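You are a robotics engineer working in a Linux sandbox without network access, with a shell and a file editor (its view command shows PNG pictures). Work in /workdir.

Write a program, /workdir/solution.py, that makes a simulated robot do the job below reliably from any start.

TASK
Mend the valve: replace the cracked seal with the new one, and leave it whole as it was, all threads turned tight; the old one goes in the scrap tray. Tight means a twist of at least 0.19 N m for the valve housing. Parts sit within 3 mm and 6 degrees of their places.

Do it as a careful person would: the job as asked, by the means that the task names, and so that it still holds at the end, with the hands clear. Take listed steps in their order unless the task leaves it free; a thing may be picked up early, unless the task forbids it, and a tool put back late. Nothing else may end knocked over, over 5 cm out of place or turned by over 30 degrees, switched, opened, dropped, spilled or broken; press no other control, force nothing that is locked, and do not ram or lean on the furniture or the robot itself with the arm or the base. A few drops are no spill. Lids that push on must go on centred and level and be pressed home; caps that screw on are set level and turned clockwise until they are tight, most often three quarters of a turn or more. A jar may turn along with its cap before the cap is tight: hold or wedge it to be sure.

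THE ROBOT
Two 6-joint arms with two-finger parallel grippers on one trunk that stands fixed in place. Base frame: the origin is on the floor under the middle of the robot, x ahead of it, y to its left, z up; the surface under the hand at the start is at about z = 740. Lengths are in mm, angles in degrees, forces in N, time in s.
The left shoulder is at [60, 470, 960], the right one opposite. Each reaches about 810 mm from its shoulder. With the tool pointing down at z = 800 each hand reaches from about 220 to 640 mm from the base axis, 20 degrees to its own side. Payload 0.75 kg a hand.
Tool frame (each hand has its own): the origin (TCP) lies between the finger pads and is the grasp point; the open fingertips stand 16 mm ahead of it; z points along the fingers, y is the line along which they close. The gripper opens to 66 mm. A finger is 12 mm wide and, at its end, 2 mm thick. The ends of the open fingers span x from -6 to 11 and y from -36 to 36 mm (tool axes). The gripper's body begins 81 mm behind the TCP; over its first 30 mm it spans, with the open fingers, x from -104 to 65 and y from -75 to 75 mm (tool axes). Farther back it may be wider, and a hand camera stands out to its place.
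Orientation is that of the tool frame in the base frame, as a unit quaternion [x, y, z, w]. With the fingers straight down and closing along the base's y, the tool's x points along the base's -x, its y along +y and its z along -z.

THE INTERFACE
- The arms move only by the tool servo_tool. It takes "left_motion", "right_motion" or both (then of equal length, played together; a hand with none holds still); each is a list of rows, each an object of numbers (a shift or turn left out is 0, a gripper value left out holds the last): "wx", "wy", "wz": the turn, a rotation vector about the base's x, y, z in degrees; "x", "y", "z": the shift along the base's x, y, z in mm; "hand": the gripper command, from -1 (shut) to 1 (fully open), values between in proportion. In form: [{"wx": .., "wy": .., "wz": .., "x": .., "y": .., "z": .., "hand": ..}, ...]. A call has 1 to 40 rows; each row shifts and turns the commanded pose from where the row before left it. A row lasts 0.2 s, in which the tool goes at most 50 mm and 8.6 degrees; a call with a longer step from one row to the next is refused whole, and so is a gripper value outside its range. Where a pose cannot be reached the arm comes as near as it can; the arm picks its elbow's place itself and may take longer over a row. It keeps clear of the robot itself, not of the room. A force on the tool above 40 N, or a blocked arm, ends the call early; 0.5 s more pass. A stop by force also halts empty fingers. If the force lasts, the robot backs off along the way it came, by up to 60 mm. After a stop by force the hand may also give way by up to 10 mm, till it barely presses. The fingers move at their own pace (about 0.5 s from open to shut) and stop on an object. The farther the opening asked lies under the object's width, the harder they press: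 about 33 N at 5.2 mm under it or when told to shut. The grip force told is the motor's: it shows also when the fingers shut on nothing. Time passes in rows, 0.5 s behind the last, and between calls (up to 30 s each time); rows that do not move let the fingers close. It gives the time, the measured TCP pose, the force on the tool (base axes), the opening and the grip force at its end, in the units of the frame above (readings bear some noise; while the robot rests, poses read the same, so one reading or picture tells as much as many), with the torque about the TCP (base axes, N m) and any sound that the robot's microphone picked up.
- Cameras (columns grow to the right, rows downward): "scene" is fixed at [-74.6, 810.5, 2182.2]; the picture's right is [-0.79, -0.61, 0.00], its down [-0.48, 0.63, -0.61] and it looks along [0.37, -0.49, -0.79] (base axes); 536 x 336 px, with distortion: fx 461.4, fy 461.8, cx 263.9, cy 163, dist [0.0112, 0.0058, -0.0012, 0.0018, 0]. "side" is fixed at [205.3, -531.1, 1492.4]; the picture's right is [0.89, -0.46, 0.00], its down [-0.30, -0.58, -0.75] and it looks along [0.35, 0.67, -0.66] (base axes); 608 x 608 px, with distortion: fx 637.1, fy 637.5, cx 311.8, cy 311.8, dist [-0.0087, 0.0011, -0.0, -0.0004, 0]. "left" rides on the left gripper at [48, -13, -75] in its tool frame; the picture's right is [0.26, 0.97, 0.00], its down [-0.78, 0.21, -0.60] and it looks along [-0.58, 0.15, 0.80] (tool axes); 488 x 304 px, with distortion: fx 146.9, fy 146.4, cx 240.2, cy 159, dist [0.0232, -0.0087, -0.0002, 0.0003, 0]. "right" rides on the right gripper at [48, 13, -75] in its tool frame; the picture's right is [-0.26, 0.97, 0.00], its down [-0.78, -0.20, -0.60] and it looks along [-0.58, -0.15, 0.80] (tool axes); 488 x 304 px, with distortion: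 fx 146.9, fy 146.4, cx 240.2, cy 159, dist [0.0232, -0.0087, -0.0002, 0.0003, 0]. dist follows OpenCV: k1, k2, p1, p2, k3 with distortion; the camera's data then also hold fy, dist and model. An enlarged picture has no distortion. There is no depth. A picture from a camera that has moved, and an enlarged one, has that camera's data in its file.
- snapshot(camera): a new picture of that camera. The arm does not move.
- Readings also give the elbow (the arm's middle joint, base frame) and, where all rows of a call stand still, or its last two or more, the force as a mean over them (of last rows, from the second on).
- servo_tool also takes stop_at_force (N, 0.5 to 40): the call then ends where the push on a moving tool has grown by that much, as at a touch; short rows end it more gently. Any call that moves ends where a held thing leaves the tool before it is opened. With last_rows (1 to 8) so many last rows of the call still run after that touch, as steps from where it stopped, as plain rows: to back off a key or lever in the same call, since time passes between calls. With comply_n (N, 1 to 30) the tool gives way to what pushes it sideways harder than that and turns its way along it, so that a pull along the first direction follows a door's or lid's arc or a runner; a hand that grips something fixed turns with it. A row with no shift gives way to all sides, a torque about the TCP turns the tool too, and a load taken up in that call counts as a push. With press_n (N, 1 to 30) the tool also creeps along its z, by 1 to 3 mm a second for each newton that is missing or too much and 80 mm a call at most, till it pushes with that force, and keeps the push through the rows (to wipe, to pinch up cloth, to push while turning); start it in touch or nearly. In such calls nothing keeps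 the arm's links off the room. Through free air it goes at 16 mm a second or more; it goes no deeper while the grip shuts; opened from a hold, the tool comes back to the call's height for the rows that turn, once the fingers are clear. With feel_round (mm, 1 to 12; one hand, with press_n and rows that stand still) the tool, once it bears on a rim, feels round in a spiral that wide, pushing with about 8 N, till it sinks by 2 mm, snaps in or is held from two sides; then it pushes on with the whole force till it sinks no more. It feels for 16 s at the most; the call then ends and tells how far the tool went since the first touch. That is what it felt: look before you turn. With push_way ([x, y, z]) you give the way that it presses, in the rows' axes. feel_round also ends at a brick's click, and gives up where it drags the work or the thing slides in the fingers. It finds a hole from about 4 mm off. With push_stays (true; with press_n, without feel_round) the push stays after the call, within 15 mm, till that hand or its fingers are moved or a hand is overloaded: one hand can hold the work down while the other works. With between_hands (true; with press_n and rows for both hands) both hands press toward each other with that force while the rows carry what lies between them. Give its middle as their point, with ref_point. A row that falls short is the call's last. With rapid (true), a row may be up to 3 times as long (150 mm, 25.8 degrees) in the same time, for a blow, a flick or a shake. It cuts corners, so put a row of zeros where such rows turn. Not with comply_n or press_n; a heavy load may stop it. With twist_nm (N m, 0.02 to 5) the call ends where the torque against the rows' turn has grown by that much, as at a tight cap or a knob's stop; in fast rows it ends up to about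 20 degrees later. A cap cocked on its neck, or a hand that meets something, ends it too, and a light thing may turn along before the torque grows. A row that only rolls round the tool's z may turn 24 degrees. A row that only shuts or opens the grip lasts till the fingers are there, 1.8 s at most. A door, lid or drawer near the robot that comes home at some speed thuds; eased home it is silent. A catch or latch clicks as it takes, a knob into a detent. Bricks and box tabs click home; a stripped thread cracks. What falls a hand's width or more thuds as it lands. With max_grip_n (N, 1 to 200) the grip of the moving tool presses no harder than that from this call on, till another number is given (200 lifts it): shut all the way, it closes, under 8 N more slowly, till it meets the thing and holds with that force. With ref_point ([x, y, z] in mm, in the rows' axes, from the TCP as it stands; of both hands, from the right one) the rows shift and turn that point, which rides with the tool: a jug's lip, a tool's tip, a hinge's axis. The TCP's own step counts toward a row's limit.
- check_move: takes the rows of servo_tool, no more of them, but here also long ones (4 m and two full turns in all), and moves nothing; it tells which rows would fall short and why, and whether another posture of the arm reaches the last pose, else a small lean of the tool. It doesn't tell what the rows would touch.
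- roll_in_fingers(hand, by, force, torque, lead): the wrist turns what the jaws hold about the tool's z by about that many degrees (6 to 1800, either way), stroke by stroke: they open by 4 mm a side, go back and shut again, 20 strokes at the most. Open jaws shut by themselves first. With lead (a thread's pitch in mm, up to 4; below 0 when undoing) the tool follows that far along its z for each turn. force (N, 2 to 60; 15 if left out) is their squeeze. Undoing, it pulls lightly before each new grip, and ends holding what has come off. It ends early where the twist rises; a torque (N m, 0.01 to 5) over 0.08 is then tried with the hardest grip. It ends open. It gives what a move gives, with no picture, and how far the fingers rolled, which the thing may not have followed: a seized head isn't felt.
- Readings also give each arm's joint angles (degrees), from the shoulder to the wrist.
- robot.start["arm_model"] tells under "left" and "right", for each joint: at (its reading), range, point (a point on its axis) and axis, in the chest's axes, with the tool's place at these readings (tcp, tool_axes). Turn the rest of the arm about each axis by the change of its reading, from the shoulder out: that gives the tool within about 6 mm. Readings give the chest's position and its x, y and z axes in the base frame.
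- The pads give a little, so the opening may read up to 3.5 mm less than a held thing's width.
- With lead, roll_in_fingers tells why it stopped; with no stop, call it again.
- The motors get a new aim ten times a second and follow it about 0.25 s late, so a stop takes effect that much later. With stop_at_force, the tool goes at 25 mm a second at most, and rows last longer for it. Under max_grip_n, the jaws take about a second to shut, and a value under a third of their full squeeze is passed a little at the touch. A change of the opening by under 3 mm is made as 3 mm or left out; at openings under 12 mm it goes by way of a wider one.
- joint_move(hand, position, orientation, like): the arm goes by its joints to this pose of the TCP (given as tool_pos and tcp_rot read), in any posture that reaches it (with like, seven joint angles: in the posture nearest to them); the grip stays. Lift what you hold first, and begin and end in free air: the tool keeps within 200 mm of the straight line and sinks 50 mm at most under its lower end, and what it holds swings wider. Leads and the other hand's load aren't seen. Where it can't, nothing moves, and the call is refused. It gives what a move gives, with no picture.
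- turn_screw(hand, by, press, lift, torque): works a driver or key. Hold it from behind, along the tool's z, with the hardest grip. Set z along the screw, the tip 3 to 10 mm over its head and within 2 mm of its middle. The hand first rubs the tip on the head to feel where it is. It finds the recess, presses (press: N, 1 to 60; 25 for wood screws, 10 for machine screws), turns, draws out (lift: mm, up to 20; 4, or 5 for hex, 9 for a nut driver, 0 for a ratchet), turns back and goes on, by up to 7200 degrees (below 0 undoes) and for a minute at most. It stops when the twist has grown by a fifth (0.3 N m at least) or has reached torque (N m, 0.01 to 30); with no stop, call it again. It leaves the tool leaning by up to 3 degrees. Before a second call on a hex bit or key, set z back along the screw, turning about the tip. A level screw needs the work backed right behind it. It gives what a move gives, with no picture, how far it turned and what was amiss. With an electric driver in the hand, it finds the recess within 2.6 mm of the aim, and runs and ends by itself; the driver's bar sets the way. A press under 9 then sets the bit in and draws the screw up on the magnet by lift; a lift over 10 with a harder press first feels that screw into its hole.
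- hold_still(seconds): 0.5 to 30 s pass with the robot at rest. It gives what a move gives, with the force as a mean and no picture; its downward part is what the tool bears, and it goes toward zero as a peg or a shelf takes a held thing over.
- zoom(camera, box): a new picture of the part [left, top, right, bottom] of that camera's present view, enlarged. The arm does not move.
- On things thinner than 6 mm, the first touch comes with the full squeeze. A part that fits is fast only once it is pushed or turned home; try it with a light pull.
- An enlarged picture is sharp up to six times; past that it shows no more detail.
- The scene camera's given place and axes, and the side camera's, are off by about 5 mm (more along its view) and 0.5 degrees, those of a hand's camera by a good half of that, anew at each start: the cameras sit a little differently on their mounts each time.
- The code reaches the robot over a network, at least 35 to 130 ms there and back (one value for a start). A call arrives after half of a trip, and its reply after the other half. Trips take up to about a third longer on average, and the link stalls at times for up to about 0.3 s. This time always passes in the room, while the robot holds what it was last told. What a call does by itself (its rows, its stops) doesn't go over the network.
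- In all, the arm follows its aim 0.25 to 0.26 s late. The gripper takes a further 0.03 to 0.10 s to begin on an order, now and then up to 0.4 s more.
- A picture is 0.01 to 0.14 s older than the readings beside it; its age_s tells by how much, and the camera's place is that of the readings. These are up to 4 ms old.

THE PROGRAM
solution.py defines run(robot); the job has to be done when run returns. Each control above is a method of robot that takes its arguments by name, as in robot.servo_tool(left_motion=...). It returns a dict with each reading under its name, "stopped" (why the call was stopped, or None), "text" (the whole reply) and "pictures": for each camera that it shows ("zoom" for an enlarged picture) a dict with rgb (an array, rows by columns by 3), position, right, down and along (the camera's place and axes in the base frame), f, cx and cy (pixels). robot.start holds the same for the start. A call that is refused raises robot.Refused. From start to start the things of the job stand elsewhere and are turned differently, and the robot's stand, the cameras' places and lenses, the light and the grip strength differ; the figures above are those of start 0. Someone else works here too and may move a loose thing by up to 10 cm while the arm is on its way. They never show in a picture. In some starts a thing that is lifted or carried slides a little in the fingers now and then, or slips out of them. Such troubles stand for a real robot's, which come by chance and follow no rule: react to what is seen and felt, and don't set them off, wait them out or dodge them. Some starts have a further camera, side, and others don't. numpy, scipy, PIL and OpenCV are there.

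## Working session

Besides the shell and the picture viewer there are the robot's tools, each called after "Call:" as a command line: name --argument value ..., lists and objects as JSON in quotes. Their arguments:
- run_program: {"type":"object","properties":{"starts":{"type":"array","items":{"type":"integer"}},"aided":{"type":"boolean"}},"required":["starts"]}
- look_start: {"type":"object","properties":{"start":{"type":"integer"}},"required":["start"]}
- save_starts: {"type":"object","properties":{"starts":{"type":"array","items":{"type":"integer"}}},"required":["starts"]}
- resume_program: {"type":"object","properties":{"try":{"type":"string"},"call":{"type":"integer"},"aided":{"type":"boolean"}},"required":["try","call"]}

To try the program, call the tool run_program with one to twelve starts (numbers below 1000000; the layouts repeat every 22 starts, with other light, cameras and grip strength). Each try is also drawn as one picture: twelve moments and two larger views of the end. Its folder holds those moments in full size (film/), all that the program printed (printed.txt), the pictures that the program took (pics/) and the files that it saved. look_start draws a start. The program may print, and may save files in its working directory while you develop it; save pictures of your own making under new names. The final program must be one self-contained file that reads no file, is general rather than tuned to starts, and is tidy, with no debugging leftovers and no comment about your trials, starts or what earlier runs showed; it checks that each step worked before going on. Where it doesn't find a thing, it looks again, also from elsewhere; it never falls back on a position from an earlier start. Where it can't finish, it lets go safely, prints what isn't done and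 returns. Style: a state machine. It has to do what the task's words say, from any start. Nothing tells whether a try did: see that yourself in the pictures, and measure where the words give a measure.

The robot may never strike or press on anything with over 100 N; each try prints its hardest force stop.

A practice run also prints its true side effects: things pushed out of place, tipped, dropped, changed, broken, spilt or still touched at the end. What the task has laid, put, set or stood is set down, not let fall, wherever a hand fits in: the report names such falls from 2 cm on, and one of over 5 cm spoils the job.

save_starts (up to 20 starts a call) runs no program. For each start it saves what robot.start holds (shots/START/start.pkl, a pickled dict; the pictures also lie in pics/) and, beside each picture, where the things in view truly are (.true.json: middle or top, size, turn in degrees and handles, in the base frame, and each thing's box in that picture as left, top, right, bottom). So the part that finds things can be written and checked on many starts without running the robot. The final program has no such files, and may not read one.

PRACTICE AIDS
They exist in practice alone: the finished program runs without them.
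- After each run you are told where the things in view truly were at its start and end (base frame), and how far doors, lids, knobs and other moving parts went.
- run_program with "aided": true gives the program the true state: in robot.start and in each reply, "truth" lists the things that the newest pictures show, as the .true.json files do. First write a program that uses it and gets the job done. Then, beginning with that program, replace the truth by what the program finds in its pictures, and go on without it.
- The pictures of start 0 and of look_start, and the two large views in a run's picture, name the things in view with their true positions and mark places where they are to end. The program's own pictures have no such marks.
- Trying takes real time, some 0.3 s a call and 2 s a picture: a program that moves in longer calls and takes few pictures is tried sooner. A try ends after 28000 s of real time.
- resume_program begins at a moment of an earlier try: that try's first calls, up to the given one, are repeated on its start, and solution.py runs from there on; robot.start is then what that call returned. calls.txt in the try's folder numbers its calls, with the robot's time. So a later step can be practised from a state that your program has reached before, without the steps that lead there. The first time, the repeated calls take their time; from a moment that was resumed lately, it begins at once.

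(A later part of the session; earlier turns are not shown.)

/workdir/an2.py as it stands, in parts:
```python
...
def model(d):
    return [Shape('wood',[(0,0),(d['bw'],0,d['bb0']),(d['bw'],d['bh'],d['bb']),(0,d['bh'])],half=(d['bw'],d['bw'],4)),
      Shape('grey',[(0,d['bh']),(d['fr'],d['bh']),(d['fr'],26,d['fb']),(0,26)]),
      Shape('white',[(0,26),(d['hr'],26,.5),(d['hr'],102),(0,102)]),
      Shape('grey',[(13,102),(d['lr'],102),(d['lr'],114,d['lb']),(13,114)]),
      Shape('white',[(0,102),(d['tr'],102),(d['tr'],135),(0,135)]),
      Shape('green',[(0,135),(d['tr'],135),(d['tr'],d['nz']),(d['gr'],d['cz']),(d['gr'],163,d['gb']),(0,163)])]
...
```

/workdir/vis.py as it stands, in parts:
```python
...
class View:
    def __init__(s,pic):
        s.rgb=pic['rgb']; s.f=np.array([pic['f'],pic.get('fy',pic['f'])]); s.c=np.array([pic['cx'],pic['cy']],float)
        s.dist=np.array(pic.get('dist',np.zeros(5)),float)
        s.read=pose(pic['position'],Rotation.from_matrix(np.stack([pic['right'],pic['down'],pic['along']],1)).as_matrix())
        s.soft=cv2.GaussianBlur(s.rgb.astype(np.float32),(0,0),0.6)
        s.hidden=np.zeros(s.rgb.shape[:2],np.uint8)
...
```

```bash
cd /workdir; cat > p1_geometry.py <<'E'
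import cv2
import numpy as np
from scipy.spatial import ConvexHull
from scipy.spatial.transform import Rotation


# ---------------------------------------------------------------- geometry

UP = np.array([0.0, 0.0, 1.0])


def turn(vector):
    return Rotation.from_rotvec(np.asarray(vector, float), degrees=True).as_matrix()


def turn_of(matrix):
    return Rotation.from_matrix(matrix).as_rotvec(degrees=True)


def pose(place=(0, 0, 0), axes=None):
    T = np.eye(4)
    T[:3, 3] = place
    if axes is not None:
        T[:3, :3] = axes
    return T


def inv(T):
    return pose(-T[:3, :3].T @ T[:3, 3], T[:3, :3].T)


def apply(T, points):
    return np.asarray(points, float) @ T[:3, :3].T + T[:3, 3]


def unit(v):
    v = np.asarray(v, float)
    return v / np.maximum(np.linalg.norm(v, axis=-1, keepdims=True), 1e-12)


def gap(A, B):
    """The shift and turn (outer axes) that take pose B to pose A."""
    return np.r_[A[:3, 3] - B[:3, 3], turn_of(A[:3, :3] @ B[:3, :3].T)]


def nudged(T, x):
    """The pose shifted by x[:3] and turned by x[3:] about its own origin."""
    return pose(T[:3, 3] + x[:3], turn(x[3:]) @ T[:3, :3])


def raised(T, dz):
    return pose(T[:3, 3] + dz * UP, T[:3, :3])


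def tilt(T):
    return np.degrees(np.arccos(np.clip(T[2, 2], -1, 1)))


def upright(T):
    """The turn vector that stands the pose's z axis straight up."""
    return unit(np.cross(T[:3, 2], UP)) * tilt(T)


def bearing(v):
    return np.degrees(np.arctan2(v[1], v[0]))


def heading(angle):
    return np.array([np.cos(np.radians(angle)), np.sin(np.radians(angle)), 0.0])


def hand_axes(yaw, lean=0.0):
    """Fingers down, camera looking along the bearing yaw, fingertips leaning that way by lean."""
    return turn([0, 0, yaw]) @ turn([0, -lean, 0]) @ np.diag([-1.0, 1.0, -1.0])


def yaw_of(T):
    return bearing(T[:3, 1]) - 90 + 360 * (bearing(T[:3, 1]) < -90)


E
cat > p2_vision.py <<'E'
# ---------------------------------------------------------------- shapes

COLOURS = dict(table=(105, 130, 152), wood=(200, 155, 88), grey=(118, 120, 124), white=(215, 212, 206),
               green=(45, 150, 58), blue=(35, 100, 190), orange=(225, 110, 30), red=(210, 55, 35),
               black=(35, 35, 36), yellow=(225, 175, 30))
LOG_COLOURS = np.log(np.array(list(COLOURS.values())) + 10.0)


def rounded(corners):
    """An outline of (radius, height[, rounding]) corners as a polygon."""
    at = np.array([c[:2] for c in corners], float)
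    points = []
    for i, corner in enumerate(corners):
        size = corner[2] if len(corner) > 2 else 0
        before, after = unit(at[i - 1] - at[i]), unit(at[(i + 1) % len(at)] - at[i])
        for t in (0, 1 / 3, 2 / 3, 1) if size > 0 else (0,):
            bow = ((1 - t) ** 2 * before + t ** 2 * after) / ((1 - t) ** 2 + t ** 2 + 2 ** 0.5 * t * (1 - t))
            points.append(at[i] + max(size, 0) * bow)
    return np.array(points)


class Turned:
    """A solid turned about its z axis; its outline runs anticlockwise in the (radius, height) plane."""

    def __init__(self, colour, corners):
        self.colour = list(COLOURS).index(colour)
        self.a = rounded(corners)
        self.ab = np.roll(self.a, -1, 0) - self.a
        self.n = unit(self.ab)[:, ::-1] * [1, -1]
        self.n_before = np.roll(self.n, 1, 0)
        bend = self.n_before[:, 0] * self.n[:, 1] - self.n_before[:, 1] * self.n[:, 0]
        self.ridges = np.flatnonzero((bend > 1e-6) & (self.a[:, 0] > 0.1))
        self.middle = (self.a[:, 1].min() + self.a[:, 1].max()) / 2 * UP
        self.size = np.hypot(self.a[:, 0], self.a[:, 1] - self.middle[2]).max()

    def contour(self, eye, step):
        """Points, tangents and outward directions of the silhouette seen from eye."""
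        found = []
        for i in self.ridges:
            r, z = self.a[i]
            angle = np.linspace(0, 2 * np.pi, int(max(16, 2 * np.pi * r / step)), endpoint=False)
            out = np.stack([np.cos(angle), np.sin(angle), 0 * angle], 1)
            p = r * out + z * UP
            n1, n2 = (n[0] * out + n[1] * UP for n in (self.n_before[i], self.n[i]))
            k = ((eye - p) * n1).sum(1) * ((eye - p) * n2).sum(1) < 0
            found.append((p[k], np.cross(UP, out[k]), (n1 + n2)[k]))
        rho, phi = max(np.hypot(*eye[:2]), 1e-6), np.arctan2(eye[1], eye[0])
        for a, ab, n in zip(self.a, self.ab, self.n):
            length = np.linalg.norm(ab)
            if n[0] < 0.1 or length < 3:
                continue
            cos = (a[0] - n[1] * (eye[2] - a[1]) / n[0]) / rho
            if abs(cos) > 0.97:
                continue
            count = int(length * np.sqrt(1 - cos ** 2) * rho / np.linalg.norm(eye - a[1] * UP) / step) + 1
            u = (np.arange(count)[:, None] + 0.5) / count
            for angle in (phi + np.arccos(cos), phi - np.arccos(cos)):
                plane = np.array([[np.cos(angle), np.sin(angle), 0], UP])
                found.append(((a + u * ab) @ plane, 0 * u + ab @ plane / length, 0 * u + n @ plane))
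        return map(np.vstack, zip(*found))

    def hit(self, eye, rays):
        """How far each unit ray goes till it meets the solid."""
        far = np.full(len(rays), np.inf)
        near = (self.middle - eye) @ (self.middle - eye) - (rays @ (self.middle - eye)) ** 2 < self.size ** 2
        d = rays[near]
        nr, nz = self.n.T
        k, dz = (self.n * self.a).sum(1) - nz * eye[2], d[:, 2:] * nz
        A = nr ** 2 * (d[:, :2] ** 2).sum(1)[:, None] - dz ** 2
        B = nr ** 2 * (d[:, :2] @ eye[:2])[:, None] + k * dz
        C = nr ** 2 * (eye[:2] @ eye[:2]) - k ** 2
        with np.errstate(all="ignore"):
            root = np.sqrt(np.where(np.abs(nr) < 1e-6, 0, B * B - A * C))
            for t in ((-B - root) / A, (-B + root) / A):
                r = np.hypot(eye[0] + t * d[:, :1], eye[1] + t * d[:, 1:2]) - self.a[:, 0]
                z = eye[2] + t * d[:, 2:] - self.a[:, 1]
                u = (r * self.ab[:, 0] + z * self.ab[:, 1]) / (self.ab ** 2).sum(1)
                on = (t > 0) & (u >= 0) & (u <= 1) & (np.abs(r * nr + z * nz) < 0.01)
                far[near] = np.minimum(far[near], np.where(on, t, np.inf).min(1, initial=np.inf))
        return far


class Block:
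    """The convex solid round some points."""

    def __init__(self, colour, points):
        self.colour = list(COLOURS).index(colour)
        self.points = np.asarray(points, float)
        hull = ConvexHull(self.points)
        self.middle = self.points.mean(0)
        self.planes = np.unique(hull.equations.round(6), axis=0)
        face, side = np.nonzero(hull.neighbors > np.arange(len(hull.neighbors))[:, None])
        self.ends = self.points[np.stack([hull.simplices[face, (side + i) % 3] for i in (1, 2)])]
        self.faces = hull.equations[np.stack([face, hull.neighbors[face, side]])]

    def contour(self, eye, step):
        facing = self.faces @ np.r_[eye, 1]
        found = [np.zeros((3, 0, 3))]
        for i in np.flatnonzero(facing[0] * facing[1] < 0):
            a, b = self.ends[:, i]
            count = int(np.linalg.norm(np.cross(b - a, unit(eye - a))) / step)
            u = (np.arange(count)[:, None] + 0.5) / max(count, 1)
            found.append((a + u * (b - a), 0 * u + unit(b - a), 0 * u + self.faces[:, i, :3].sum(0)))
        return map(np.vstack, zip(*found))

    def hit(self, eye, rays):
        rate = rays @ self.planes[:, :3].T
        with np.errstate(all="ignore"):
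            t = -(self.planes @ np.r_[eye, 1]) / rate
        first, last = np.where(rate < 0, t, 0).max(1), np.where(rate > 0, t, np.inf).min(1)
        return np.where((first < last) & (first > 0), first, np.inf)


def slab(colour, half_x, half_y, corner, corners):
    """A box with rounded upright edges; corners give its side as (inset, height[, rounding])."""
    side = rounded([(-9, corners[0][1])] + [(-c[0],) + tuple(c[1:]) for c in corners] + [(-9, corners[-1][1])])
    return Block(colour, [[sx * (half_x - corner + (corner + r) * np.cos(a)),
                           sy * (half_y - corner + (corner + r) * np.sin(a)), z]
                          for r, z in side[1:-1] for sx in (1, -1) for sy in (1, -1)
                          for a in np.radians([0, 30, 60, 90])])


# ---------------------------------------------------------------- fitting shapes to pictures

class View:
    """A picture with its lens, the camera's pose as read, and a mask of what the fingers hide."""

    def __init__(self, picture):
        self.rgb = picture["rgb"]
        self.f = np.array([picture["f"], picture.get("fy", picture["f"])], float)
        self.c = np.array([picture["cx"], picture["cy"]], float)
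        self.dist = np.array(picture.get("dist", np.zeros(5)), float)
        axes = np.stack([picture["right"], picture["down"], picture["along"]], 1)
        self.read = pose(picture["position"], Rotation.from_matrix(axes).as_matrix())
        self.camera = self.read
        self.soft = cv2.GaussianBlur(self.rgb.astype(np.float32), (0, 0), 0.6)
        self.hidden = np.zeros(self.rgb.shape[:2], np.uint8)

    def project(self, points):
        """Pixels of points given in the camera's frame."""
        xy = points[..., :2] / np.maximum(points[..., 2:], 1e-3)
        x, y, r2 = xy[..., :1], xy[..., 1:], np.minimum((xy ** 2).sum(-1, keepdims=True), 4)
        k1, k2, p1, p2 = self.dist[:4]
        skew = np.concatenate([2 * p1 * x * y + p2 * (r2 + 2 * x * x), p1 * (r2 + 2 * y * y) + 2 * p2 * x * y], -1)
        return (xy * (1 + k1 * r2 + k2 * r2 * r2) + skew) * self.f + self.c

    def rays(self, uv):
        d = np.concatenate([(uv - self.c) / self.f, np.ones(uv.shape[:-1] + (1,))], -1)
        for _ in range(4 if self.dist.any() else 0):
            d[..., :2] += (uv - self.project(d)) / self.f
        return unit(d)

    def free(self, uv):
        h, w = self.hidden.shape
        u, v = np.moveaxis(np.round(np.clip(uv, -9, 9999)).astype(int), -1, 0)
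        inside = (u >= 2) & (u < w - 2) & (v >= 2) & (v < h - 2)
        return inside & (self.hidden[np.clip(v, 0, h - 1), np.clip(u, 0, w - 1)] == 0)

    def sample(self, uv):
        uv = uv.astype(np.float32)
        return cv2.remap(self.soft, uv[..., 0], uv[..., 1], cv2.INTER_LINEAR, borderMode=cv2.BORDER_REPLICATE)

    def hide(self, scene, margin):
        """Masks convex solids (shape, pose in the camera's frame), widened by margin radians."""
        mask = np.zeros_like(self.hidden)
        for shape, T in scene:
            uv = np.clip(self.project(apply(T, shape.points)), -2e4, 2e4)
            cv2.fillConvexPoly(mask, cv2.convexHull(np.round(uv).astype(np.int32)), 1)
        size = 2 * int(margin * self.f[0] + 0.5) + 1
        self.hidden |= cv2.dilate(mask, cv2.getStructuringElement(cv2.MORPH_ELLIPSE, (size, size)))


def cast(scene, rays):
    """Which of the scene's (shape, pose) each ray meets first (-1: none), and how far off."""
    far = np.stack([np.full(len(rays), 1e9)] + [s.hit(inv(T)[:3, 3], rays @ T[:3, :3]) for s, T in scene])
    return far.argmin(0) - 1, far.min(0)


def outline(view, scene, count):
    """Visible edges of the scene's first count shapes: points, pixels, normals, colour steps, owners."""
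    found = []
    for i, (shape, T) in enumerate(scene[:count]):
        eye = inv(T)[:3, 3]
        p, along, out = shape.contour(eye, 4 * np.linalg.norm(eye - shape.middle) / view.f[0])
        p, along, out = apply(T, p), along @ T[:3, :3].T, out @ T[:3, :3].T
        away = unit(np.cross(along, p))
        away *= np.sign((away * out).sum(1))[:, None]
        uv = view.project(p)
        n = unit(view.project(p + 0.05 * along) - uv)[:, ::-1] * [1, -1]
        n *= np.sign((n * (view.project(p + 0.05 * away) - uv)).sum(1))[:, None]
        k = (p[:, 2] > 10) & view.free(uv - 2 * n) & view.free(uv + 2 * n)
        found.append((p[k], uv[k], n[k], np.full(k.sum(), i)))
    p, uv, n, owner = map(np.concatenate, zip(*found))
    probes = uv[:, None] + np.array([-2.2, -0.7, 1.0, 2.5])[:, None] * n[:, None]
    who, far = (a.reshape(-1, 4) for a in cast(scene, view.rays(probes.reshape(-1, 2))))
    colour = np.array([shape.colour for shape, _ in scene] + [0])[who]
    behind = far - np.linalg.norm(p, axis=1)[:, None]
    k = ((who[:, 1] == owner) & (np.abs(behind[:, 1]) < 10) & (behind[:, 2] > -6)
         & (colour[:, 0] == colour[:, 1]) & (colour[:, 1] != colour[:, 2]) & (colour[:, 2] == colour[:, 3]))
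    return p[k], uv[k], n[k], (LOG_COLOURS[colour[:, 2]] - LOG_COLOURS[colour[:, 1]])[k], owner[k]


def unshaded(log_colour):
    return log_colour - 0.6 * log_colour.mean(-1, keepdims=True)


def find_edges(view, uv, n, step, reach):
    """How far along each normal the edge with the expected colour step lies, and whether there is one."""
    t = np.arange(-reach - 3, reach + 3.01, 0.5)
    at = uv[:, None] + t[:, None] * n[:, None]
    line = view.sample(at)
    logs, want, t = np.log(line + 10), unshaded(step), t[6:-6]
    seen = unshaded(logs[:, 9:-3] - logs[:, 3:-9])
    size = np.linalg.norm(want, axis=1, keepdims=True)
    along = (seen * want[:, None]).sum(-1) / size
    across = np.sqrt(np.maximum((seen ** 2).sum(-1) - along ** 2, 0))
    score = view.free(at[:, 6:-6]) * (along - 0.4 * across) / size
    best, rows = (score * (1 - 0.35 * (t / reach) ** 2)).argmax(1), np.arange(len(uv))
    there = (score[rows, best] > 0.2) & (best > 0) & (best < len(t) - 1)
    window = line[rows[:, None], best[:, None] + np.arange(1, 12)]
    slope = (np.diff(window, axis=1) * (window[:, 8] - window[:, 2])[:, None]).sum(-1)
    slope = np.maximum(slope - 0.35 * np.maximum(slope.max(1, keepdims=True), 0), 0)
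    return t[best] + slope @ np.arange(-2.25, 2.3, 0.5) / (slope.sum(1) + 1e-9), there


def pixel_rates(view, p, n, pivot):
    """How edges move along their normals as the body shifts and turns about pivot."""
    g = np.concatenate([n * view.f, -(n * view.f * p[:, :2] / p[:, 2:]).sum(1, keepdims=True)], 1) / p[:, 2:]
    return np.concatenate([g, np.radians(np.cross(p - pivot, g))], 1)


class Fit:
    """The pose in the camera's frame at which a body's edges lie on those of the picture.

    body is a list of (shape, pose in the body), others one of (shape, pose in the camera's frame);
    spread gives how far the guess may be off, along and about the body's own axes.
    """

    def __init__(self, view, body, guess, spread, others=(), reaches=(10, 6, 4, 3)):
        axes = np.kron(np.eye(2), guess[:3, :3])
        prior = axes @ np.diag(1 / np.asarray(spread, float) ** 2) @ axes.T
        self.T, self.info, self.share, self.count = guess, prior, 0.0, 0
        for reach in reaches:
            scene = [(shape, self.T @ place) for shape, place in body] + list(others)
            p, uv, n, step, owner = outline(view, scene, len(body))
            if len(p) < 8:
                self.share, self.count = 0.0, 0
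                break
            t, there = find_edges(view, uv, n, step, reach)
            J, x, dx = pixel_rates(view, p, n, self.T[:3, 3]), gap(self.T, guess), np.zeros(6)
            for limit in np.geomspace(1.2 * reach, max(reach / 3, 1.0), 6):
                w = there * np.maximum(1 - ((t - J @ dx) / limit) ** 2, 0) ** 2 / (limit / 2) ** 2
                self.info = (J.T * w) @ J + prior
                dx = np.linalg.solve(self.info, (J.T * w) @ t - prior @ x)
            self.T = nudged(self.T, dx)
            self.good, self.owner = there & (np.abs(t - J @ dx) < 1.2), owner
            self.share, self.count = self.good.mean(), self.good.sum()
            self.marks = uv + n * (J @ dx)[:, None]


E
cat > dev.py <<'E'
import numpy as np, cv2, json, pickle, glob, sys, os, time
np.set_printoptions(precision=2,suppress=True,linewidth=200)
def load_lib(*parts):
    ns={}
    for f in sorted(glob.glob('/workdir/p[0-9]_*.py')):
        if not parts or int(os.path.basename(f)[1]) in parts: exec(compile(open(f).read(),f,'exec'),ns)
    return ns
def load_pic(path):
    d=json.load(open(path[:-4]+'.json'))
    d['rgb']=cv2.imread(path)[:,:,::-1].copy()
    return d
def sheet(ims,cols,path,scale=1,labels=None):
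    h=max(i.shape[0] for i in ims);w=max(i.shape[1] for i in ims)
    out=np.zeros(((len(ims)+cols-1)//cols*h,cols*w,3),np.uint8)
    for k,i in enumerate(ims):
        i=np.ascontiguousarray(i)
        if labels: i=i.copy(); cv2.putText(i,str(labels[k]),(4,16),0,0.55,(255,255,0),1,cv2.LINE_AA)
        out[k//cols*h:k//cols*h+i.shape[0],k%cols*w:k%cols*w+i.shape[1]]=i
    if scale!=1: out=cv2.resize(out,None,fx=scale,fy=scale,interpolation=cv2.INTER_AREA if scale<1 else cv2.INTER_CUBIC)
    cv2.imwrite(path,out[:,:,::-1])
def draw(view,fits,scale=2):
    im=cv2.resize(view.rgb,None,fx=scale,fy=scale,interpolation=cv2.INTER_CUBIC)
    if view.hidden.any():
        cs,_=cv2.findContours(cv2.resize(view.hidden,None,fx=scale,fy=scale,interpolation=cv2.INTER_NEAREST),cv2.RETR_LIST,cv2.CHAIN_APPROX_NONE); cv2.drawContours(im,cs,-1,(0,200,200),1)
    for f in fits if isinstance(fits,list) else [fits]:
        if f is None or not hasattr(f,'marks'): continue
        for u,g in zip(f.marks,f.good):
            cv2.circle(im,tuple(int(v) for v in ((u+.5)*scale-.5)*16),14,(255,0,255) if g else (255,255,0),-1,cv2.LINE_AA,4)
    return im
E
cat > ba.py <<'E'
from dev import *
globals().update(load_lib(1,2))
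from scipy.spatial import cKDTree
def adjust(items,model,D,free,iters=4,reach=(5,3),prior=1.0,verbose=True):
    """items: dict(view, T, spread, T0, [extra]) ; model(D, item) -> list of (shape, local pose)."""
    for it in range(iters):
        A=np.eye(len(free))/prior**2; b=np.zeros(len(free)); stats=[]
        for m in items:
            v=m['view']; sh=model(D,m); n=len(sh); ex=list(m.get('extra',[]))
            sc=lambda sh:[(x,m['T']@L) for x,L in sh]+ex
            f=Fit(v,sh,m['T'],m['spread'],ex,reach); m['T']=f.T; m['fit']=f
            if not f.count: continue
            axes=np.kron(np.eye(2),m['T'][:3,:3]); info=axes@np.diag(1/np.asarray(m['spread'],float)**2)@axes.T
            P,uv,nn,step,own=outline(v,sc(sh),n)
            if len(P)<8: continue
            t,ok=find_edges(v,uv,nn,step,reach[-1])
            J=pixel_rates(v,P,nn,m['T'][:3,3]); G=np.zeros((len(P),len(free)))
            def dist(sh2):
                out=np.zeros(len(P))
                for i,(x,T) in enumerate(sc(sh2)[:n]):
                    k=own==i
                    if not k.any(): continue
                    Q,Tn,N=x.contour(inv(T)[:3,3],0.4); Q=apply(T,Q); u=v.project(Q); tt=unit(v.project(Q+.05*Tn@T[:3,:3].T)-u); n2=np.stack([tt[:,1],-tt[:,0]],1)
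                    j=cKDTree(Q).query(P[k])[1]; n2=n2[j]*np.sign((n2[j]*nn[k]).sum(1))[:,None]
                    out[k]=((u[j]-uv[k])*n2).sum(1)
                return out
            d0=dist(sh)
            for k,fr in enumerate(free): G[:,k]=(dist(model({**D,fr:D[fr]+.2},m))-d0)/.2
            c=reach[-1]*.7; w=ok*np.maximum(1-(t/c)**2,0)**2/0.5**2
            Hh=(J.T*w)@J+info; C=(J.T*w)@G
            x=gap(m['T'],m['T0'])
            A+=(G.T*w)@G-C.T@np.linalg.solve(Hh,C); b+=(G.T*w)@t-C.T@np.linalg.solve(Hh,(J.T*w)@t-info@x)
            stats.append((f.share,np.sqrt((t[ok&(abs(t)<1.2)]**2).mean())))
        d=np.linalg.solve(A,b)
        for fr,x in zip(free,d): D[fr]+=x
        if verbose: print(it,np.mean(stats,0).round(3),{f:round(float(D[f]),2) for f in free})
    return D
E
cat > an7.py <<'E'
from ba import *
D=dict(xa=8.5,xb=-.7,ya=0.1,t=1.,xo=19.8,yo=22.3,xe=-22,ye=6.4,zb=16)
def mod(d,m):
    out=[]
    for sg in (1,-1):
        pts=np.array([(d['xa'],d['ya'],16),(d['xb'],d['ya'],d['zb']),(d['xa'],d['ya']+d['t'],16),(d['xb'],d['ya']+d['t'],d['zb']),(18.7,6,-38),(d['xo'],d['yo'],-38),(d['xe'],d['ye'],-38),(-20,22,-38)])*[1,sg,1]
        out.append((Block('black',pts),pose([0,sg*m['w']/2,0])))
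    return out
items=[]
def add(v,r,side,tag):
    Tt=pose(r[side+'_tool_pos'],Rotation.from_quat(r[side+'_tcp_rot']).as_matrix()); T=inv(v.read)@Tt; w=r[side+'_gripper_width']
    v.hide([(Block('black',[(x,sg*(w/2+y),z) for x in(-30,27) for y in (3,30) for z in (-30,-60)]),T) for sg in (1,-1)],0)
    m=dict(view=v,T=T,T0=T,spread=[3,3,3,.3,.3,.3],w=w,tag=tag)
    m['T']=Fit(v,mod(D,m),T,m['spread'],(),(20,12,8,5,3) if v.f[0]>200 else (9,6,4,3)).T; items.append(m)
for st in (1,13,15):
    s,log=pickle.load(open(f'runs/006_start{st}/log.pkl','rb'))
    for t,r in log:
        if t=='move': last=r
        if t=='fingerzoom' and last['left_gripper_width']>5: add(View(r['pictures']['zoom']),last,'left',st)
    r=[r for t,r in log if t=='zoom'][14]; add(View(r['pictures']['zoom']),[r for t,r in log if t=='move'][14],'left',st)
nz=len(items)
for st in range(22):
    s=pickle.load(open(f'shots/{st}/start.pkl','rb'))
    for side in ('left','right'): add(View(s['pictures'][side]),s,side,side)
adjust(items,mod,D,['xa','xb','ya','t','xo','yo','xe','ye'],iters=6)
for m in items[:nz]: print(m['tag'],m['w'],round(m['fit'].share,2),gap(inv(m['T']),inv(m['T0'])))
for side in ('left','right'):
    g=np.array([gap(inv(m['T']),inv(m['T0'])) for m in items if m['tag']==side]); print(side,g.mean(0),g.std(0),np.array([m['fit'].share for m in items if m['tag']==side]))
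print(gap(inv(items[nz+2]['T']),inv(items[nz+2]['T0'])),gap(inv(items[nz+26]['T']),inv(items[nz+26]['T0'])),gap(inv(items[nz+30]['T']),inv(items[nz+30]['T0'])))
sheet([draw(m['view'],m['fit']) for m in (items[0],items[2],items[nz],items[nz+1])],2,'pics/a.png')
E
python3 an7.py
```

```text
0 [0.94 0.25] {'xa': 8.58, 'xb': -1.1, 'ya': -0.02, 't': 1.58, 'xo': 19.68, 'yo': 24.19, 'xe': -20.78, 'ye': 5.41}
1 [0.97 0.14] {'xa': 8.6, 'xb': -1.32, 'ya': 0.08, 't': 1.66, 'xo': 19.46, 'yo': 24.93, 'xe': -20.67, 'ye': 5.41}
2 [0.97 0.13] {'xa': 8.58, 'xb': -1.35, 'ya': 0.08, 't': 1.64, 'xo': 19.37, 'yo': 25.14, 'xe': -20.67, 'ye': 5.4}
3 [0.97 0.13] {'xa': 8.57, 'xb': -1.37, 'ya': 0.08, 't': 1.64, 'xo': 19.35, 'yo': 25.17, 'xe': -20.7, 'ye': 5.4}
4 [0.97 0.13] {'xa': 8.56, 'xb': -1.38, 'ya': 0.09, 't': 1.64, 'xo': 19.34, 'yo': 25.19, 'xe': -20.71, 'ye': 5.41}
5 [0.97 0.13] {'xa': 8.55, 'xb': -1.38, 'ya': 0.09, 't': 1.64, 'xo': 19.33, 'yo': 25.19, 'xe': -20.71, 'ye': 5.41}
1 65.9 1.0 [ 1.52  0.93 -0.53 -0.17  0.15 -0.03]
1 49.9 1.0 [ 1.15  0.92 -0.89 -0.18  0.29 -0.06]
1 33.0 1.0 [ 1.54  0.78 -1.4  -0.19  0.31 -0.2 ]
1 17.0 1.0 [ 1.63  0.45 -1.48 -0.34  0.24 -0.39]
1 65.9 1.0 [ 1.32  0.73 -0.45 -0.2   0.14 -0.04]
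13 66.1 1.0 [ 0.41  0.41 -0.44 -0.26 -0.29 -0.36]
13 49.9 1.0 [ 0.38  0.24  0.   -0.21 -0.19 -0.37]
13 33.1 1.0 [ 0.64 -0.03 -1.1  -0.26 -0.08 -0.55]
13 17.1 1.0 [ 0.83 -0.61 -2.17 -0.4   0.   -0.93]
13 66.1 0.94 [ 0.64  0.32 -0.34 -0.18 -0.21 -0.41]
15 66.0 1.0 [ 2.08 -1.24 -3.55 -0.09  0.16 -0.05]
15 49.9 1.0 [ 1.96 -1.21 -3.43 -0.07  0.25 -0.09]
15 33.0 0.88 [ 0.95  2.6   2.62  0.53 -0.02  1.66]
15 16.9 1.0 [ 2.44 -2.21 -3.73 -0.32  0.21 -0.22]
15 66.0 1.0 [ 1.92 -1.89 -2.71 -0.07  0.06 -0.14]
left [-0.11 -0.62 -0.02 -0.18  0.11 -0.25] [2.26 1.58 1.77 0.27 0.21 0.18] [0.93 1.   1.   1.   1.   1.   1.   1.   1.   1.   1.   0.96 1.   0.94 1.   1.   0.99 1.   0.94 0.99 0.97 0.97]
right [-0.95 -0.17  0.61 -0.05 -0.13  0.01] [2.09 1.31 2.82 0.22 0.21 0.19] [0.99 1.   0.81 0.99 1.   1.   0.99 0.94 1.   1.   1.   1.   0.71 1.   0.97 1.   1.   0.98 0.93 0.89 0.85 0.99]
[ 1.27  1.24 -0.23 -0.18  0.24 -0.01] [ 0.02  0.15  0.13 -0.42 -0.06 -0.43] [ 1.8  -1.51 -2.61 -0.3   0.26 -0.11]
```

View /workdir/pics/a.png

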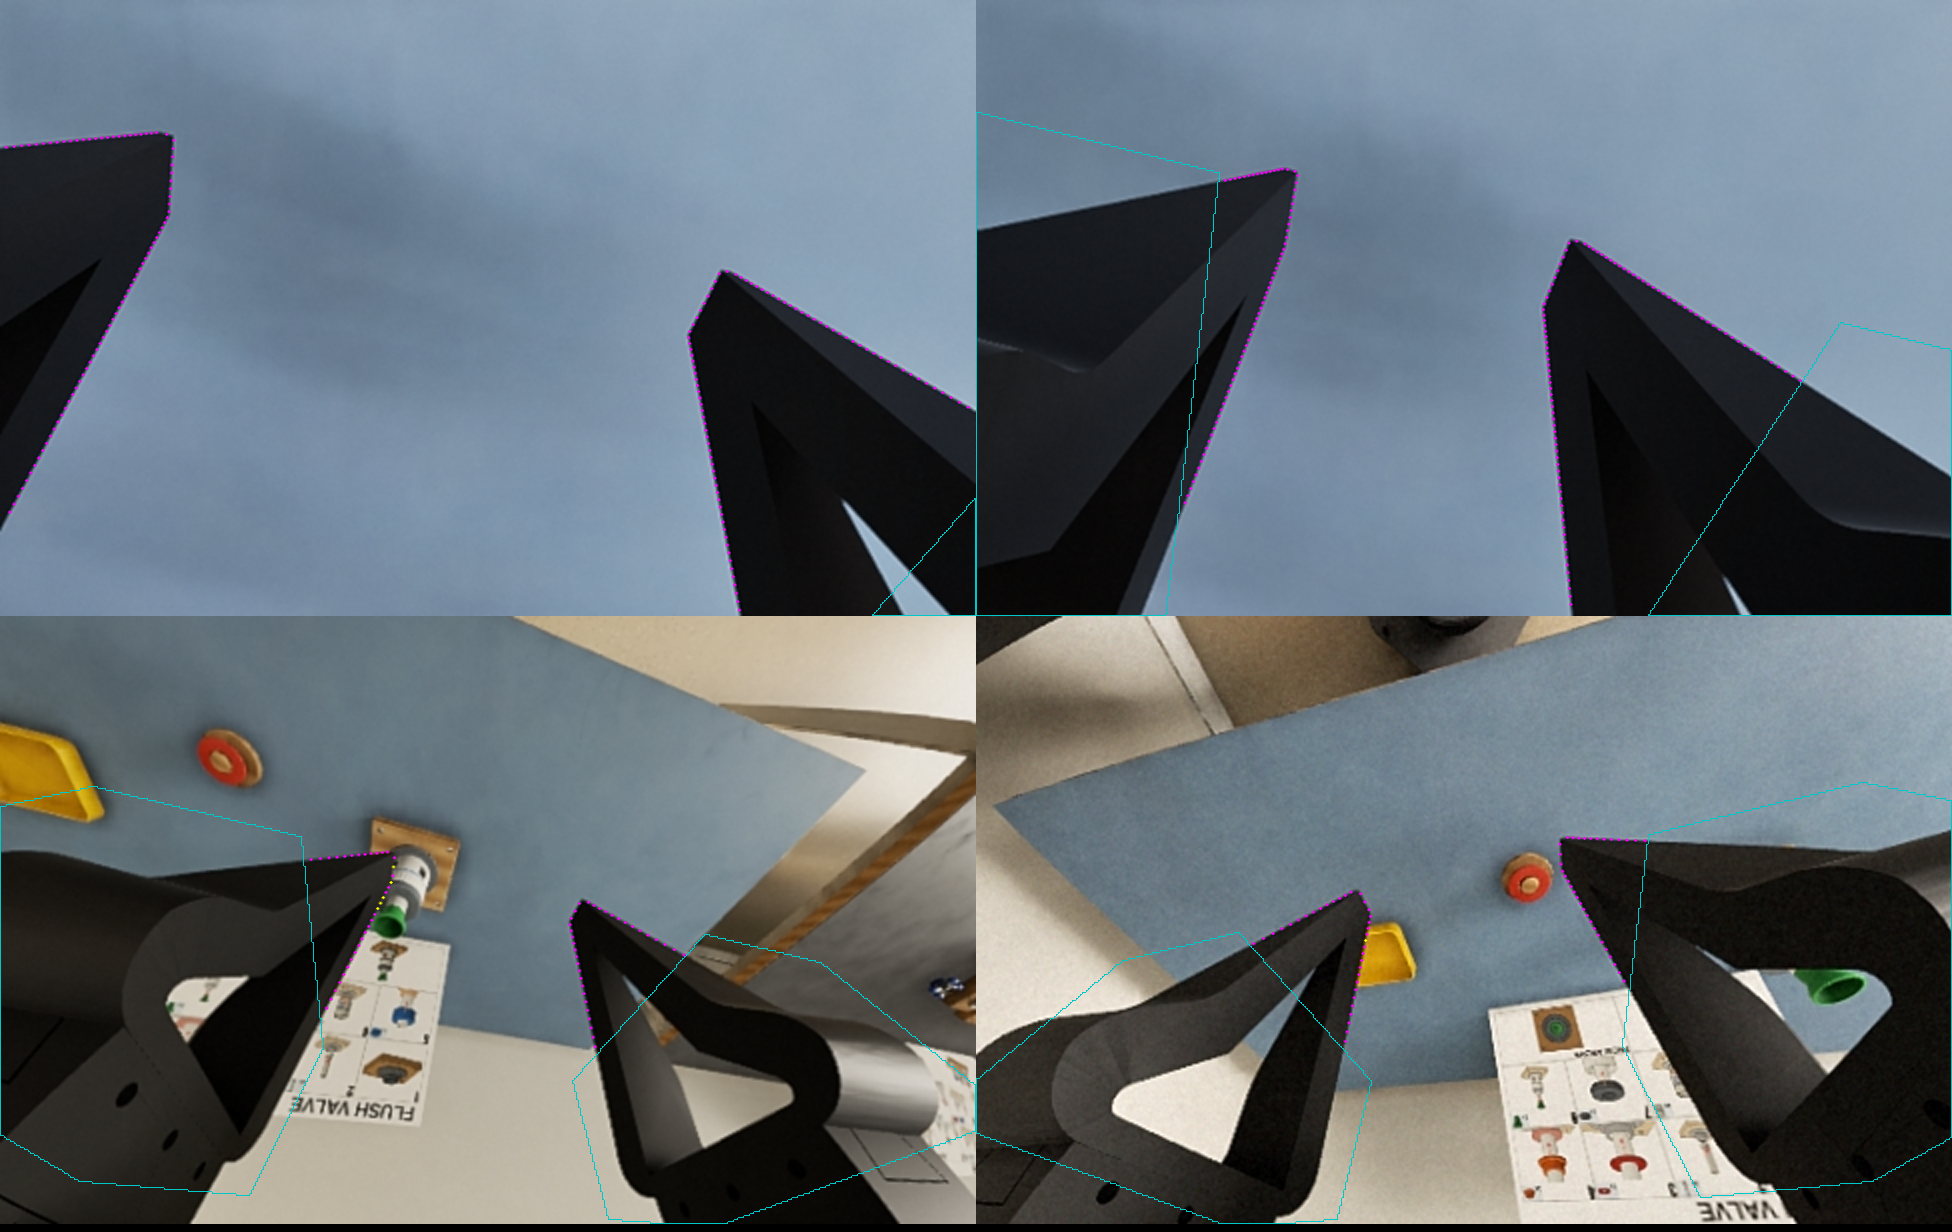

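```bash
cd /workdir; cat > p3_things.py <<'E'
# ---------------------------------------------------------------- the things of the job

TABLE = 740.0
HERE = np.eye(4)


def both_fingers(points):
    return [Block("black", np.array(points, float) * [1, side, 1]) for side in (1, -1)]


# The hand's frame is the tool's, moved to the middle between the fingertips.
TIPS = pose([3.6, 0, 16])
FINGER_ENDS = both_fingers([(x, y, 0) for x in (-5, 5) for y in (0.1, 1.7)]
                           + [(15.1, 6, -54), (15.7, 25.2, -54), (-24.3, 5.4, -54), (-24, 22, -54)])
KNUCKLES = both_fingers([(x, y, z) for x, z in ((15, -54), (19, -60), (21, -72), (16, -84), (-32, -84), (-30, -66))
                         for y in (6, 27)])


def fingers(shapes, width):
    return [(shape, pose([0, side * width / 2, 0])) for shape, side in zip(shapes, (1, -1))]


BASE = [(slab("wood", 62, 62, 3, [(0, 0, 1.1), (0, 19.8, 1.4)]), HERE),
        (Turned("grey", [(0, 19.8), (42.1, 19.8), (42.1, 25.8, 0.8), (0, 25.8)]), HERE)]
PISTON = Turned("white", [(0, 47), (12.6, 47), (12.6, 135), (0, 135)])


class Part:
    def __init__(self, name, colour, seat, outline):
        self.name, self.colour, self.seat = name, colour, seat
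        self.body = [(Turned(colour, outline), HERE)]


HOUSING = Part("valve housing", "white", 26, [(26, 0), (29.4, 0, 0.5), (29.4, 76), (26, 76)])
LID = Part("housing lid", "grey", 96, [(13.5, 0), (25, 0), (25, 6), (29.3, 6), (29.3, 18, 2), (13.5, 18)])
FUNNEL = Part("overflow funnel", "green", 125,
              [(0, 0), (9, 0), (9, 10), (12.6, 10), (12.6, 25), (19, 34.2), (19, 38, 0.8), (0, 38)])


E
cat > p4_arm.py <<'E'
# ---------------------------------------------------------------- the arms

JOINTS = [0, 1, 3, 4, 5, 6]


def cross_matrix(v):
    return np.cross(np.eye(3), v)


def carried(offset):
    """Maps a shift and turn about one point to those about a point at this offset from it."""
    M = np.eye(6)
    M[:3, 3:] = -np.radians(cross_matrix(offset))
    return M


class Chain:
    """An arm's kinematics as its motors read them."""

    def __init__(self, start, side):
        model, chest = start["arm_model"][side], np.array(start["chest position"])
        self.at, self.range = np.array(model["at"])[JOINTS], np.array(model["range"])[JOINTS]
        self.points, self.axes = np.array(model["point"])[JOINTS] + chest, unit(np.array(model["axis"])[JOINTS])
        self.tool = pose(model["tcp"] + chest, Rotation.from_matrix(np.transpose(model["tool_axes"])).as_matrix())

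    def forward(self, q):
        """The tool's pose, and its shift and turn for a degree of each joint."""
        T, points, axes = np.eye(4), [], []
        for point, axis, R in zip(self.points, self.axes, turn(self.axes * (q - self.at)[:, None])):
            points.append(apply(T, point))
            axes.append(T[:3, :3] @ axis)
            T = T @ pose(point - R @ point, R)
        T = T @ self.tool
        return T, np.vstack([np.radians(np.cross(axes, T[:3, 3] - points)).T, np.transpose(axes)])


def solve(forward, goal, q):
    """The joint angles near q at which forward gives the goal, or None."""
    for _ in range(40):
        T, J = forward(q)
        miss = gap(goal, T)
        if np.abs(miss).max() < 0.005:
            return q
        step = np.linalg.solve(J.T @ J + 1e-4 * np.eye(6), J.T @ miss)
        q = q + step * min(1, 15 / np.abs(step).max())
    return None


class Arm:
    """Moves one hand by its true pose.

    The true pose is the read one plus errors that a Kalman filter learns from pictures: joint offsets, sag,
    offsets of the hand and of the mount, and a rest that holds only near the last picture's posture.
    Each joint sticks within a band of its command, so commands lead by the band's edge.
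    """

    ERRORS = np.r_[[2.5] * 6, [0.6] * 3, [3] * 3, [1] * 3, [8, 8, 3, 0.5, 0.5, 1], [0.8] * 3, [0.2] * 3]

    def __init__(self, robot, side):
        self.robot, self.side, self.chain = robot, side, Chain(robot.start, side)
        self.shoulder = self.chain.points[1]
        self.take_reading(robot.start)
        self.aim_q, self.aim = self.q, self.chain.forward(self.q)[0]
        self.band = np.outer([-1, 1], [0.16, 1.0, 0.27, 0.27, 0.25, 0.25])
        self.eye_read = self.eye = inv(self.chain.tool @ TIPS) @ View(robot.start["pictures"][side]).read
        self.errors, self.doubt, self.seen_q = np.zeros(27), np.diag(self.ERRORS ** 2), self.q
        self.picture_size = robot.start["pictures"][side]["rgb"].shape[1::-1]
        self.lens = View(robot.start["pictures"][side])

    def take_reading(self, reply):
        read = pose(reply[self.side + "_tool_pos"], Rotation.from_quat(reply[self.side + "_tcp_rot"]).as_matrix())
        q = np.array(reply[self.side + "_joint angles"])[JOINTS]
        T, J = self.chain.forward(q)
        weight = 1 / np.array([0.12] * 3 + [0.04] * 3) ** 2
        self.q = q + np.linalg.solve((J.T * weight) @ J + np.eye(6) / 0.04 ** 2, (J.T * weight) @ gap(read, T))
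        self.width, self.reply = reply[self.side + "_gripper_width"], reply

    # The true pose.

    def nearness(self, q):
        return np.exp(-np.sum(((q - self.seen_q) / [20, 20, 25, 20, 25, 50]) ** 2))

    def model(self, q):
        """The hand's true pose, and its rates by the joints and by the errors."""
        e, near = self.errors, self.nearness(q)
        sag = np.zeros((6, 3))
        sag[[1, 2, 4], [0, 1, 2]] = self.chain.forward(q)[1][2, [1, 2, 4]] / 8
        tool, J = self.chain.forward(q + e[:6] + sag @ e[6:9])
        T = tool @ TIPS @ pose(e[9:12], turn(e[12:15]))
        J = carried(T[:3, 3] - tool[:3, 3]) @ J
        mount = carried(T[:3, 3] - self.shoulder)
        T = nudged(T, mount @ e[15:21] + near * e[21:])
        return T, J, np.hstack([J, J @ sag, np.kron(np.eye(2), T[:3, :3]), mount, near * np.eye(6)])

    @property
    def hand(self):
        return self.model(self.q)[0]

    def learn(self, view, fit, place):
        """Takes in that the picture shows a thing, which stands at place, as fit tells."""
        near = self.nearness(view.q)
        fade = np.r_[np.ones(21), [0.95 * near] * 6]
        self.errors, self.seen_q = self.errors * fade, view.q
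        self.doubt = self.doubt * np.outer(fade, fade) + np.diag((1 - fade ** 2) * self.ERRORS ** 2)
        seen = place @ inv(fit.T) @ inv(self.eye)
        G = np.kron(np.eye(2), (seen @ self.eye)[:3, :3].T) @ carried(place[:3, 3] - seen[:3, 3])
        noise = 6 * np.linalg.inv(G.T @ fit.info @ G) + np.diag([0.1] * 3 + [0.03] * 3) ** 2
        before = self.errors
        for _ in range(3):
            T, _, A = self.model(view.q)
            gain = self.doubt @ A.T @ np.linalg.inv(A @ self.doubt @ A.T + noise)
            self.errors = before + gain @ (gap(seen, T) + A @ (self.errors - before))
        self.doubt = self.doubt - gain @ A @ self.doubt
        view.camera = self.model(view.q)[0] @ self.eye

    # Looking.

    def look(self, points=None):
        """A picture from the hand's camera, enlarged to hold these points if any are given."""
        if points is None:
            view = View(self.robot.snapshot(camera=self.side)["pictures"][self.side])
        else:
            uv = self.lens.project(apply(inv(self.hand @ self.eye), points))
            view = zoom(self.robot, self.side, uv, self.picture_size)
        view.q = solve(self.chain.forward, view.read @ inv(TIPS @ self.eye_read), self.q)
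        view.q = self.q if view.q is None else view.q
        view.camera = self.model(view.q)[0] @ self.eye
        view.hide([(shape, inv(self.eye) @ T) for shapes in (FINGER_ENDS, KNUCKLES)
                   for shape, T in fingers(shapes, self.width)], 0.008)
        return view

    def find_fingers(self):
        """Finds where the camera sits on the hand from where it sees the open fingers."""
        view = self.look(apply(self.hand, [(x, y, z) for x in (-12, 12) for y in (-42, 42) for z in (6, -15)]))
        view.hidden[:] = 0
        view.hide([(shape, inv(self.eye) @ T) for shape, T in fingers(KNUCKLES, self.width)], 0.15)
        fit = Fit(view, fingers(FINGER_ENDS, self.width), inv(self.eye), [3, 3, 3, 0.2, 0.2, 0.2], (), (24, 16, 10, 6, 4, 3))
        if fit.share > 0.7:
            self.eye = inv(fit.T)
        return fit.share > 0.7

    # Moving.

    def joints_for(self, goal, q=None):
        return solve(lambda q: self.model(q)[:2], goal, self.q if q is None else q)

    def send(self, aims, grip=None, **options):
        """Commands these joint angles, one row each; tells why the call stopped early, if it did."""
        rows = []
        for q in aims:
            T = self.chain.forward(q)[0]
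            rows.append(dict(zip(("x", "y", "z", "wx", "wy", "wz"), map(float, gap(T, self.aim)))))
            self.aim, self.aim_q = T, q
            if grip is not None:
                rows[-1]["hand"] = float(np.clip(grip / 33 - 1, -1, 1))
        self.take_reading(self.robot.servo_tool(**{self.side + "_motion": rows}, **options))
        return self.reply["stopped"]

    def follow(self, path, free=True, **options):
        """Leads the joints along the path; in free air, learns from where they end how they stick."""
        start, lead, way, aims = self.q, self.aim_q - self.q, np.zeros(6), []
        last = start
        for q in path:
            moves = np.abs(q - last) > 0.02
            way, last = np.where(moves, np.sign(q - last), way), np.where(moves, q, last)
            aims.append(np.where(way == 0, self.aim_q, q + np.where(way > 0, self.band[1], self.band[0])))
        stopped = self.send(aims, **options)
        if free and not stopped:
            short = path[-1] - self.q
            far = np.abs(self.q - start) > 1.5
            self.band += 0.7 * short * np.array([(way < 0) | far, (way > 0) | far])
        return stopped

    def line(self, goal, speed):
        """Joint angles, one for each row, along the straight way to the goal."""
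        start = self.hand
        way = gap(goal, start)
        rows = max(np.linalg.norm(way[:3]) / (0.2 * speed), np.linalg.norm(way[3:]) / min(0.1 * speed, 5.5))
        count = int(np.clip(1.3 * rows + 2, 2, 40))
        u = np.arange(1, count + 1) / count
        path = [self.q]
        for share in u - 0.3 * np.sin(2 * np.pi * u) / (2 * np.pi):
            path.append(self.joints_for(nudged(start, share * way), path[-1]))
        return path[1:]

    def move(self, goal, speed=120, **options):
        return self.follow(self.line(goal, speed), **options)

    def settle(self, goal, within=0.4, tries=6):
        for i in range(tries):
            miss = gap(goal, self.hand)
            if np.linalg.norm(miss[:2]) < within and abs(miss[2]) < 3 * within and np.abs(miss[3:]).max() < within:
                return i
            self.move(goal, 20)
        return tries


def zoom(robot, camera, uv, size):
    """An enlarged picture of the box round these pixels."""
    size = np.array(size)
    low, high = uv.min(0), uv.max(0)
    half = np.clip((high - low).astype(float) / size, 1 / 6, 1).max() * size / 2
    middle = np.clip((low + high) / 2, half, size - half)
    box = np.round(np.r_[middle - half, middle + half]).astype(int)
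    return View(robot.zoom(camera=camera, box=box.tolist())["pictures"]["zoom"])


E
cat > xlib.py <<'E'
import pickle
np.set_printoptions(precision=2,suppress=True,linewidth=200)
def ring(W,r,zs): return apply(W,[(r*np.cos(a),r*np.sin(a),z) for a in np.arange(8)*np.pi/4+np.pi/4 for z in zs])
def valve_body(parts): return BASE+[(PISTON,HERE)]+[(s,raised(T,p.seat)) for p in parts for s,T in p.body]
LOG=[]
def see_valve(arm,W,parts,wide=False,others=(),extra=None):
    pts=np.vstack([ring(W,95 if not wide else 125,[0]),ring(W,25,[165])]+([extra] if extra is not None else []))
    view=arm.look(pts); h0=arm.hand
    fit=Fit(view,valve_body(parts),inv(view.camera)@W,[20,20,20,5,5,5] if wide else [5,5,5,1.5,1.5,1.5],others,(35,25,16,10,6,4,3) if wide else (10,6,4,3))
    if fit.share>.5: arm.learn(view,fit,W)
    print('  see share %.2f n %d corr'%(fit.share,fit.count),gap(arm.hand,h0))
    LOG.append(dict(rgb=view.rgb,f=view.f,c=view.c,hidden=view.hidden,T=fit.T,camera=view.camera,W=W,parts=[p.name for p in parts],eye=arm.eye,width=arm.width))
    return view,fit
def status(arm,tag=''):
    r=arm.reply; H=arm.hand
    print(tag,'t',r['t'],'tips',H[:3,3],'tilt',turn_of(H[:3,:3]@hand_axes(yaw_of(H)).T)[:2],'yaw %.1f'%yaw_of(H),'lead',arm.aim_q-arm.q,'F',r[arm.side+'_wrist_force'],'M',r[arm.side+'_moment'],'w',arm.width,r[arm.side+'_finger_force'],r['stopped'],[l for l in r['text'].split('\n') if 'sound' in l or 'hear' in l])
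def truth(r,*names): print('  truth',[(t['name'],t['centre'],t['yaw'],t['tilt']) for t in r.get('truth',[]) if any(n in t['name'] for n in names) and 'centre' in t])
E
cat > exp.py <<'E'
def run(robot):
    V=[t for t in robot.start['truth'] if t['name']=='valve housing'][0]['centre']; W=pose([V[0],V[1],740]); V=W[:3,3]
    a=Arm(robot,'left'); parts=[HOUSING,LID,FUNNEL]
    a.move(pose(V+[-50,0,220],hand_axes(0))); print(a.find_fingers(),gap(a.eye,a.eye_read)); see_valve(a,W,parts,True); status(a)
    for off,yaw,lean in (([-90,90,130],-40,0),([-80,-50,160],30,15),([0,0,190],0,0)):
        a.move(pose(V+off,hand_axes(yaw,lean))); see_valve(a,W,parts); status(a)
    rng=np.random.default_rng(0)
    for i in range(16):
        G=pose(V+[0,0,190]+rng.normal(size=3)*(10 if i%4==0 else 1.5),hand_axes(0)) if i%4==0 else nudged(G,np.r_[rng.normal(size=3)*1.5,0,0,0])
        a.move(G,40); out=[gap(a.hand,G)]
        for k in range(4): a.move(G,20); out.append(gap(a.hand,G))
        print(i,' | '.join(str(o[:5]) for o in out)); 
        if i%4==3: print('band',a.band.ravel()); see_valve(a,W,parts)
    G=pose(V+[-100,80,140],hand_axes(0)); a.move(G); a.settle(G)
    for z in list(range(-10,-100,-10))+list(range(-80,1,10)):
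        a.move(raised(G,z),40); print(z,gap(a.hand,raised(G,z)),a.aim_q-a.q)
    for z in (-90,0,-90,0):
        a.move(raised(G,z),40); print(z,gap(a.hand,raised(G,z)),a.aim_q-a.q)
E
cat > mk.sh <<'E'
cat p[0-9]_*.py xlib.py ${1:-exp.py} > solution.py
E
sh mk.sh
```

```text
(no output)
```

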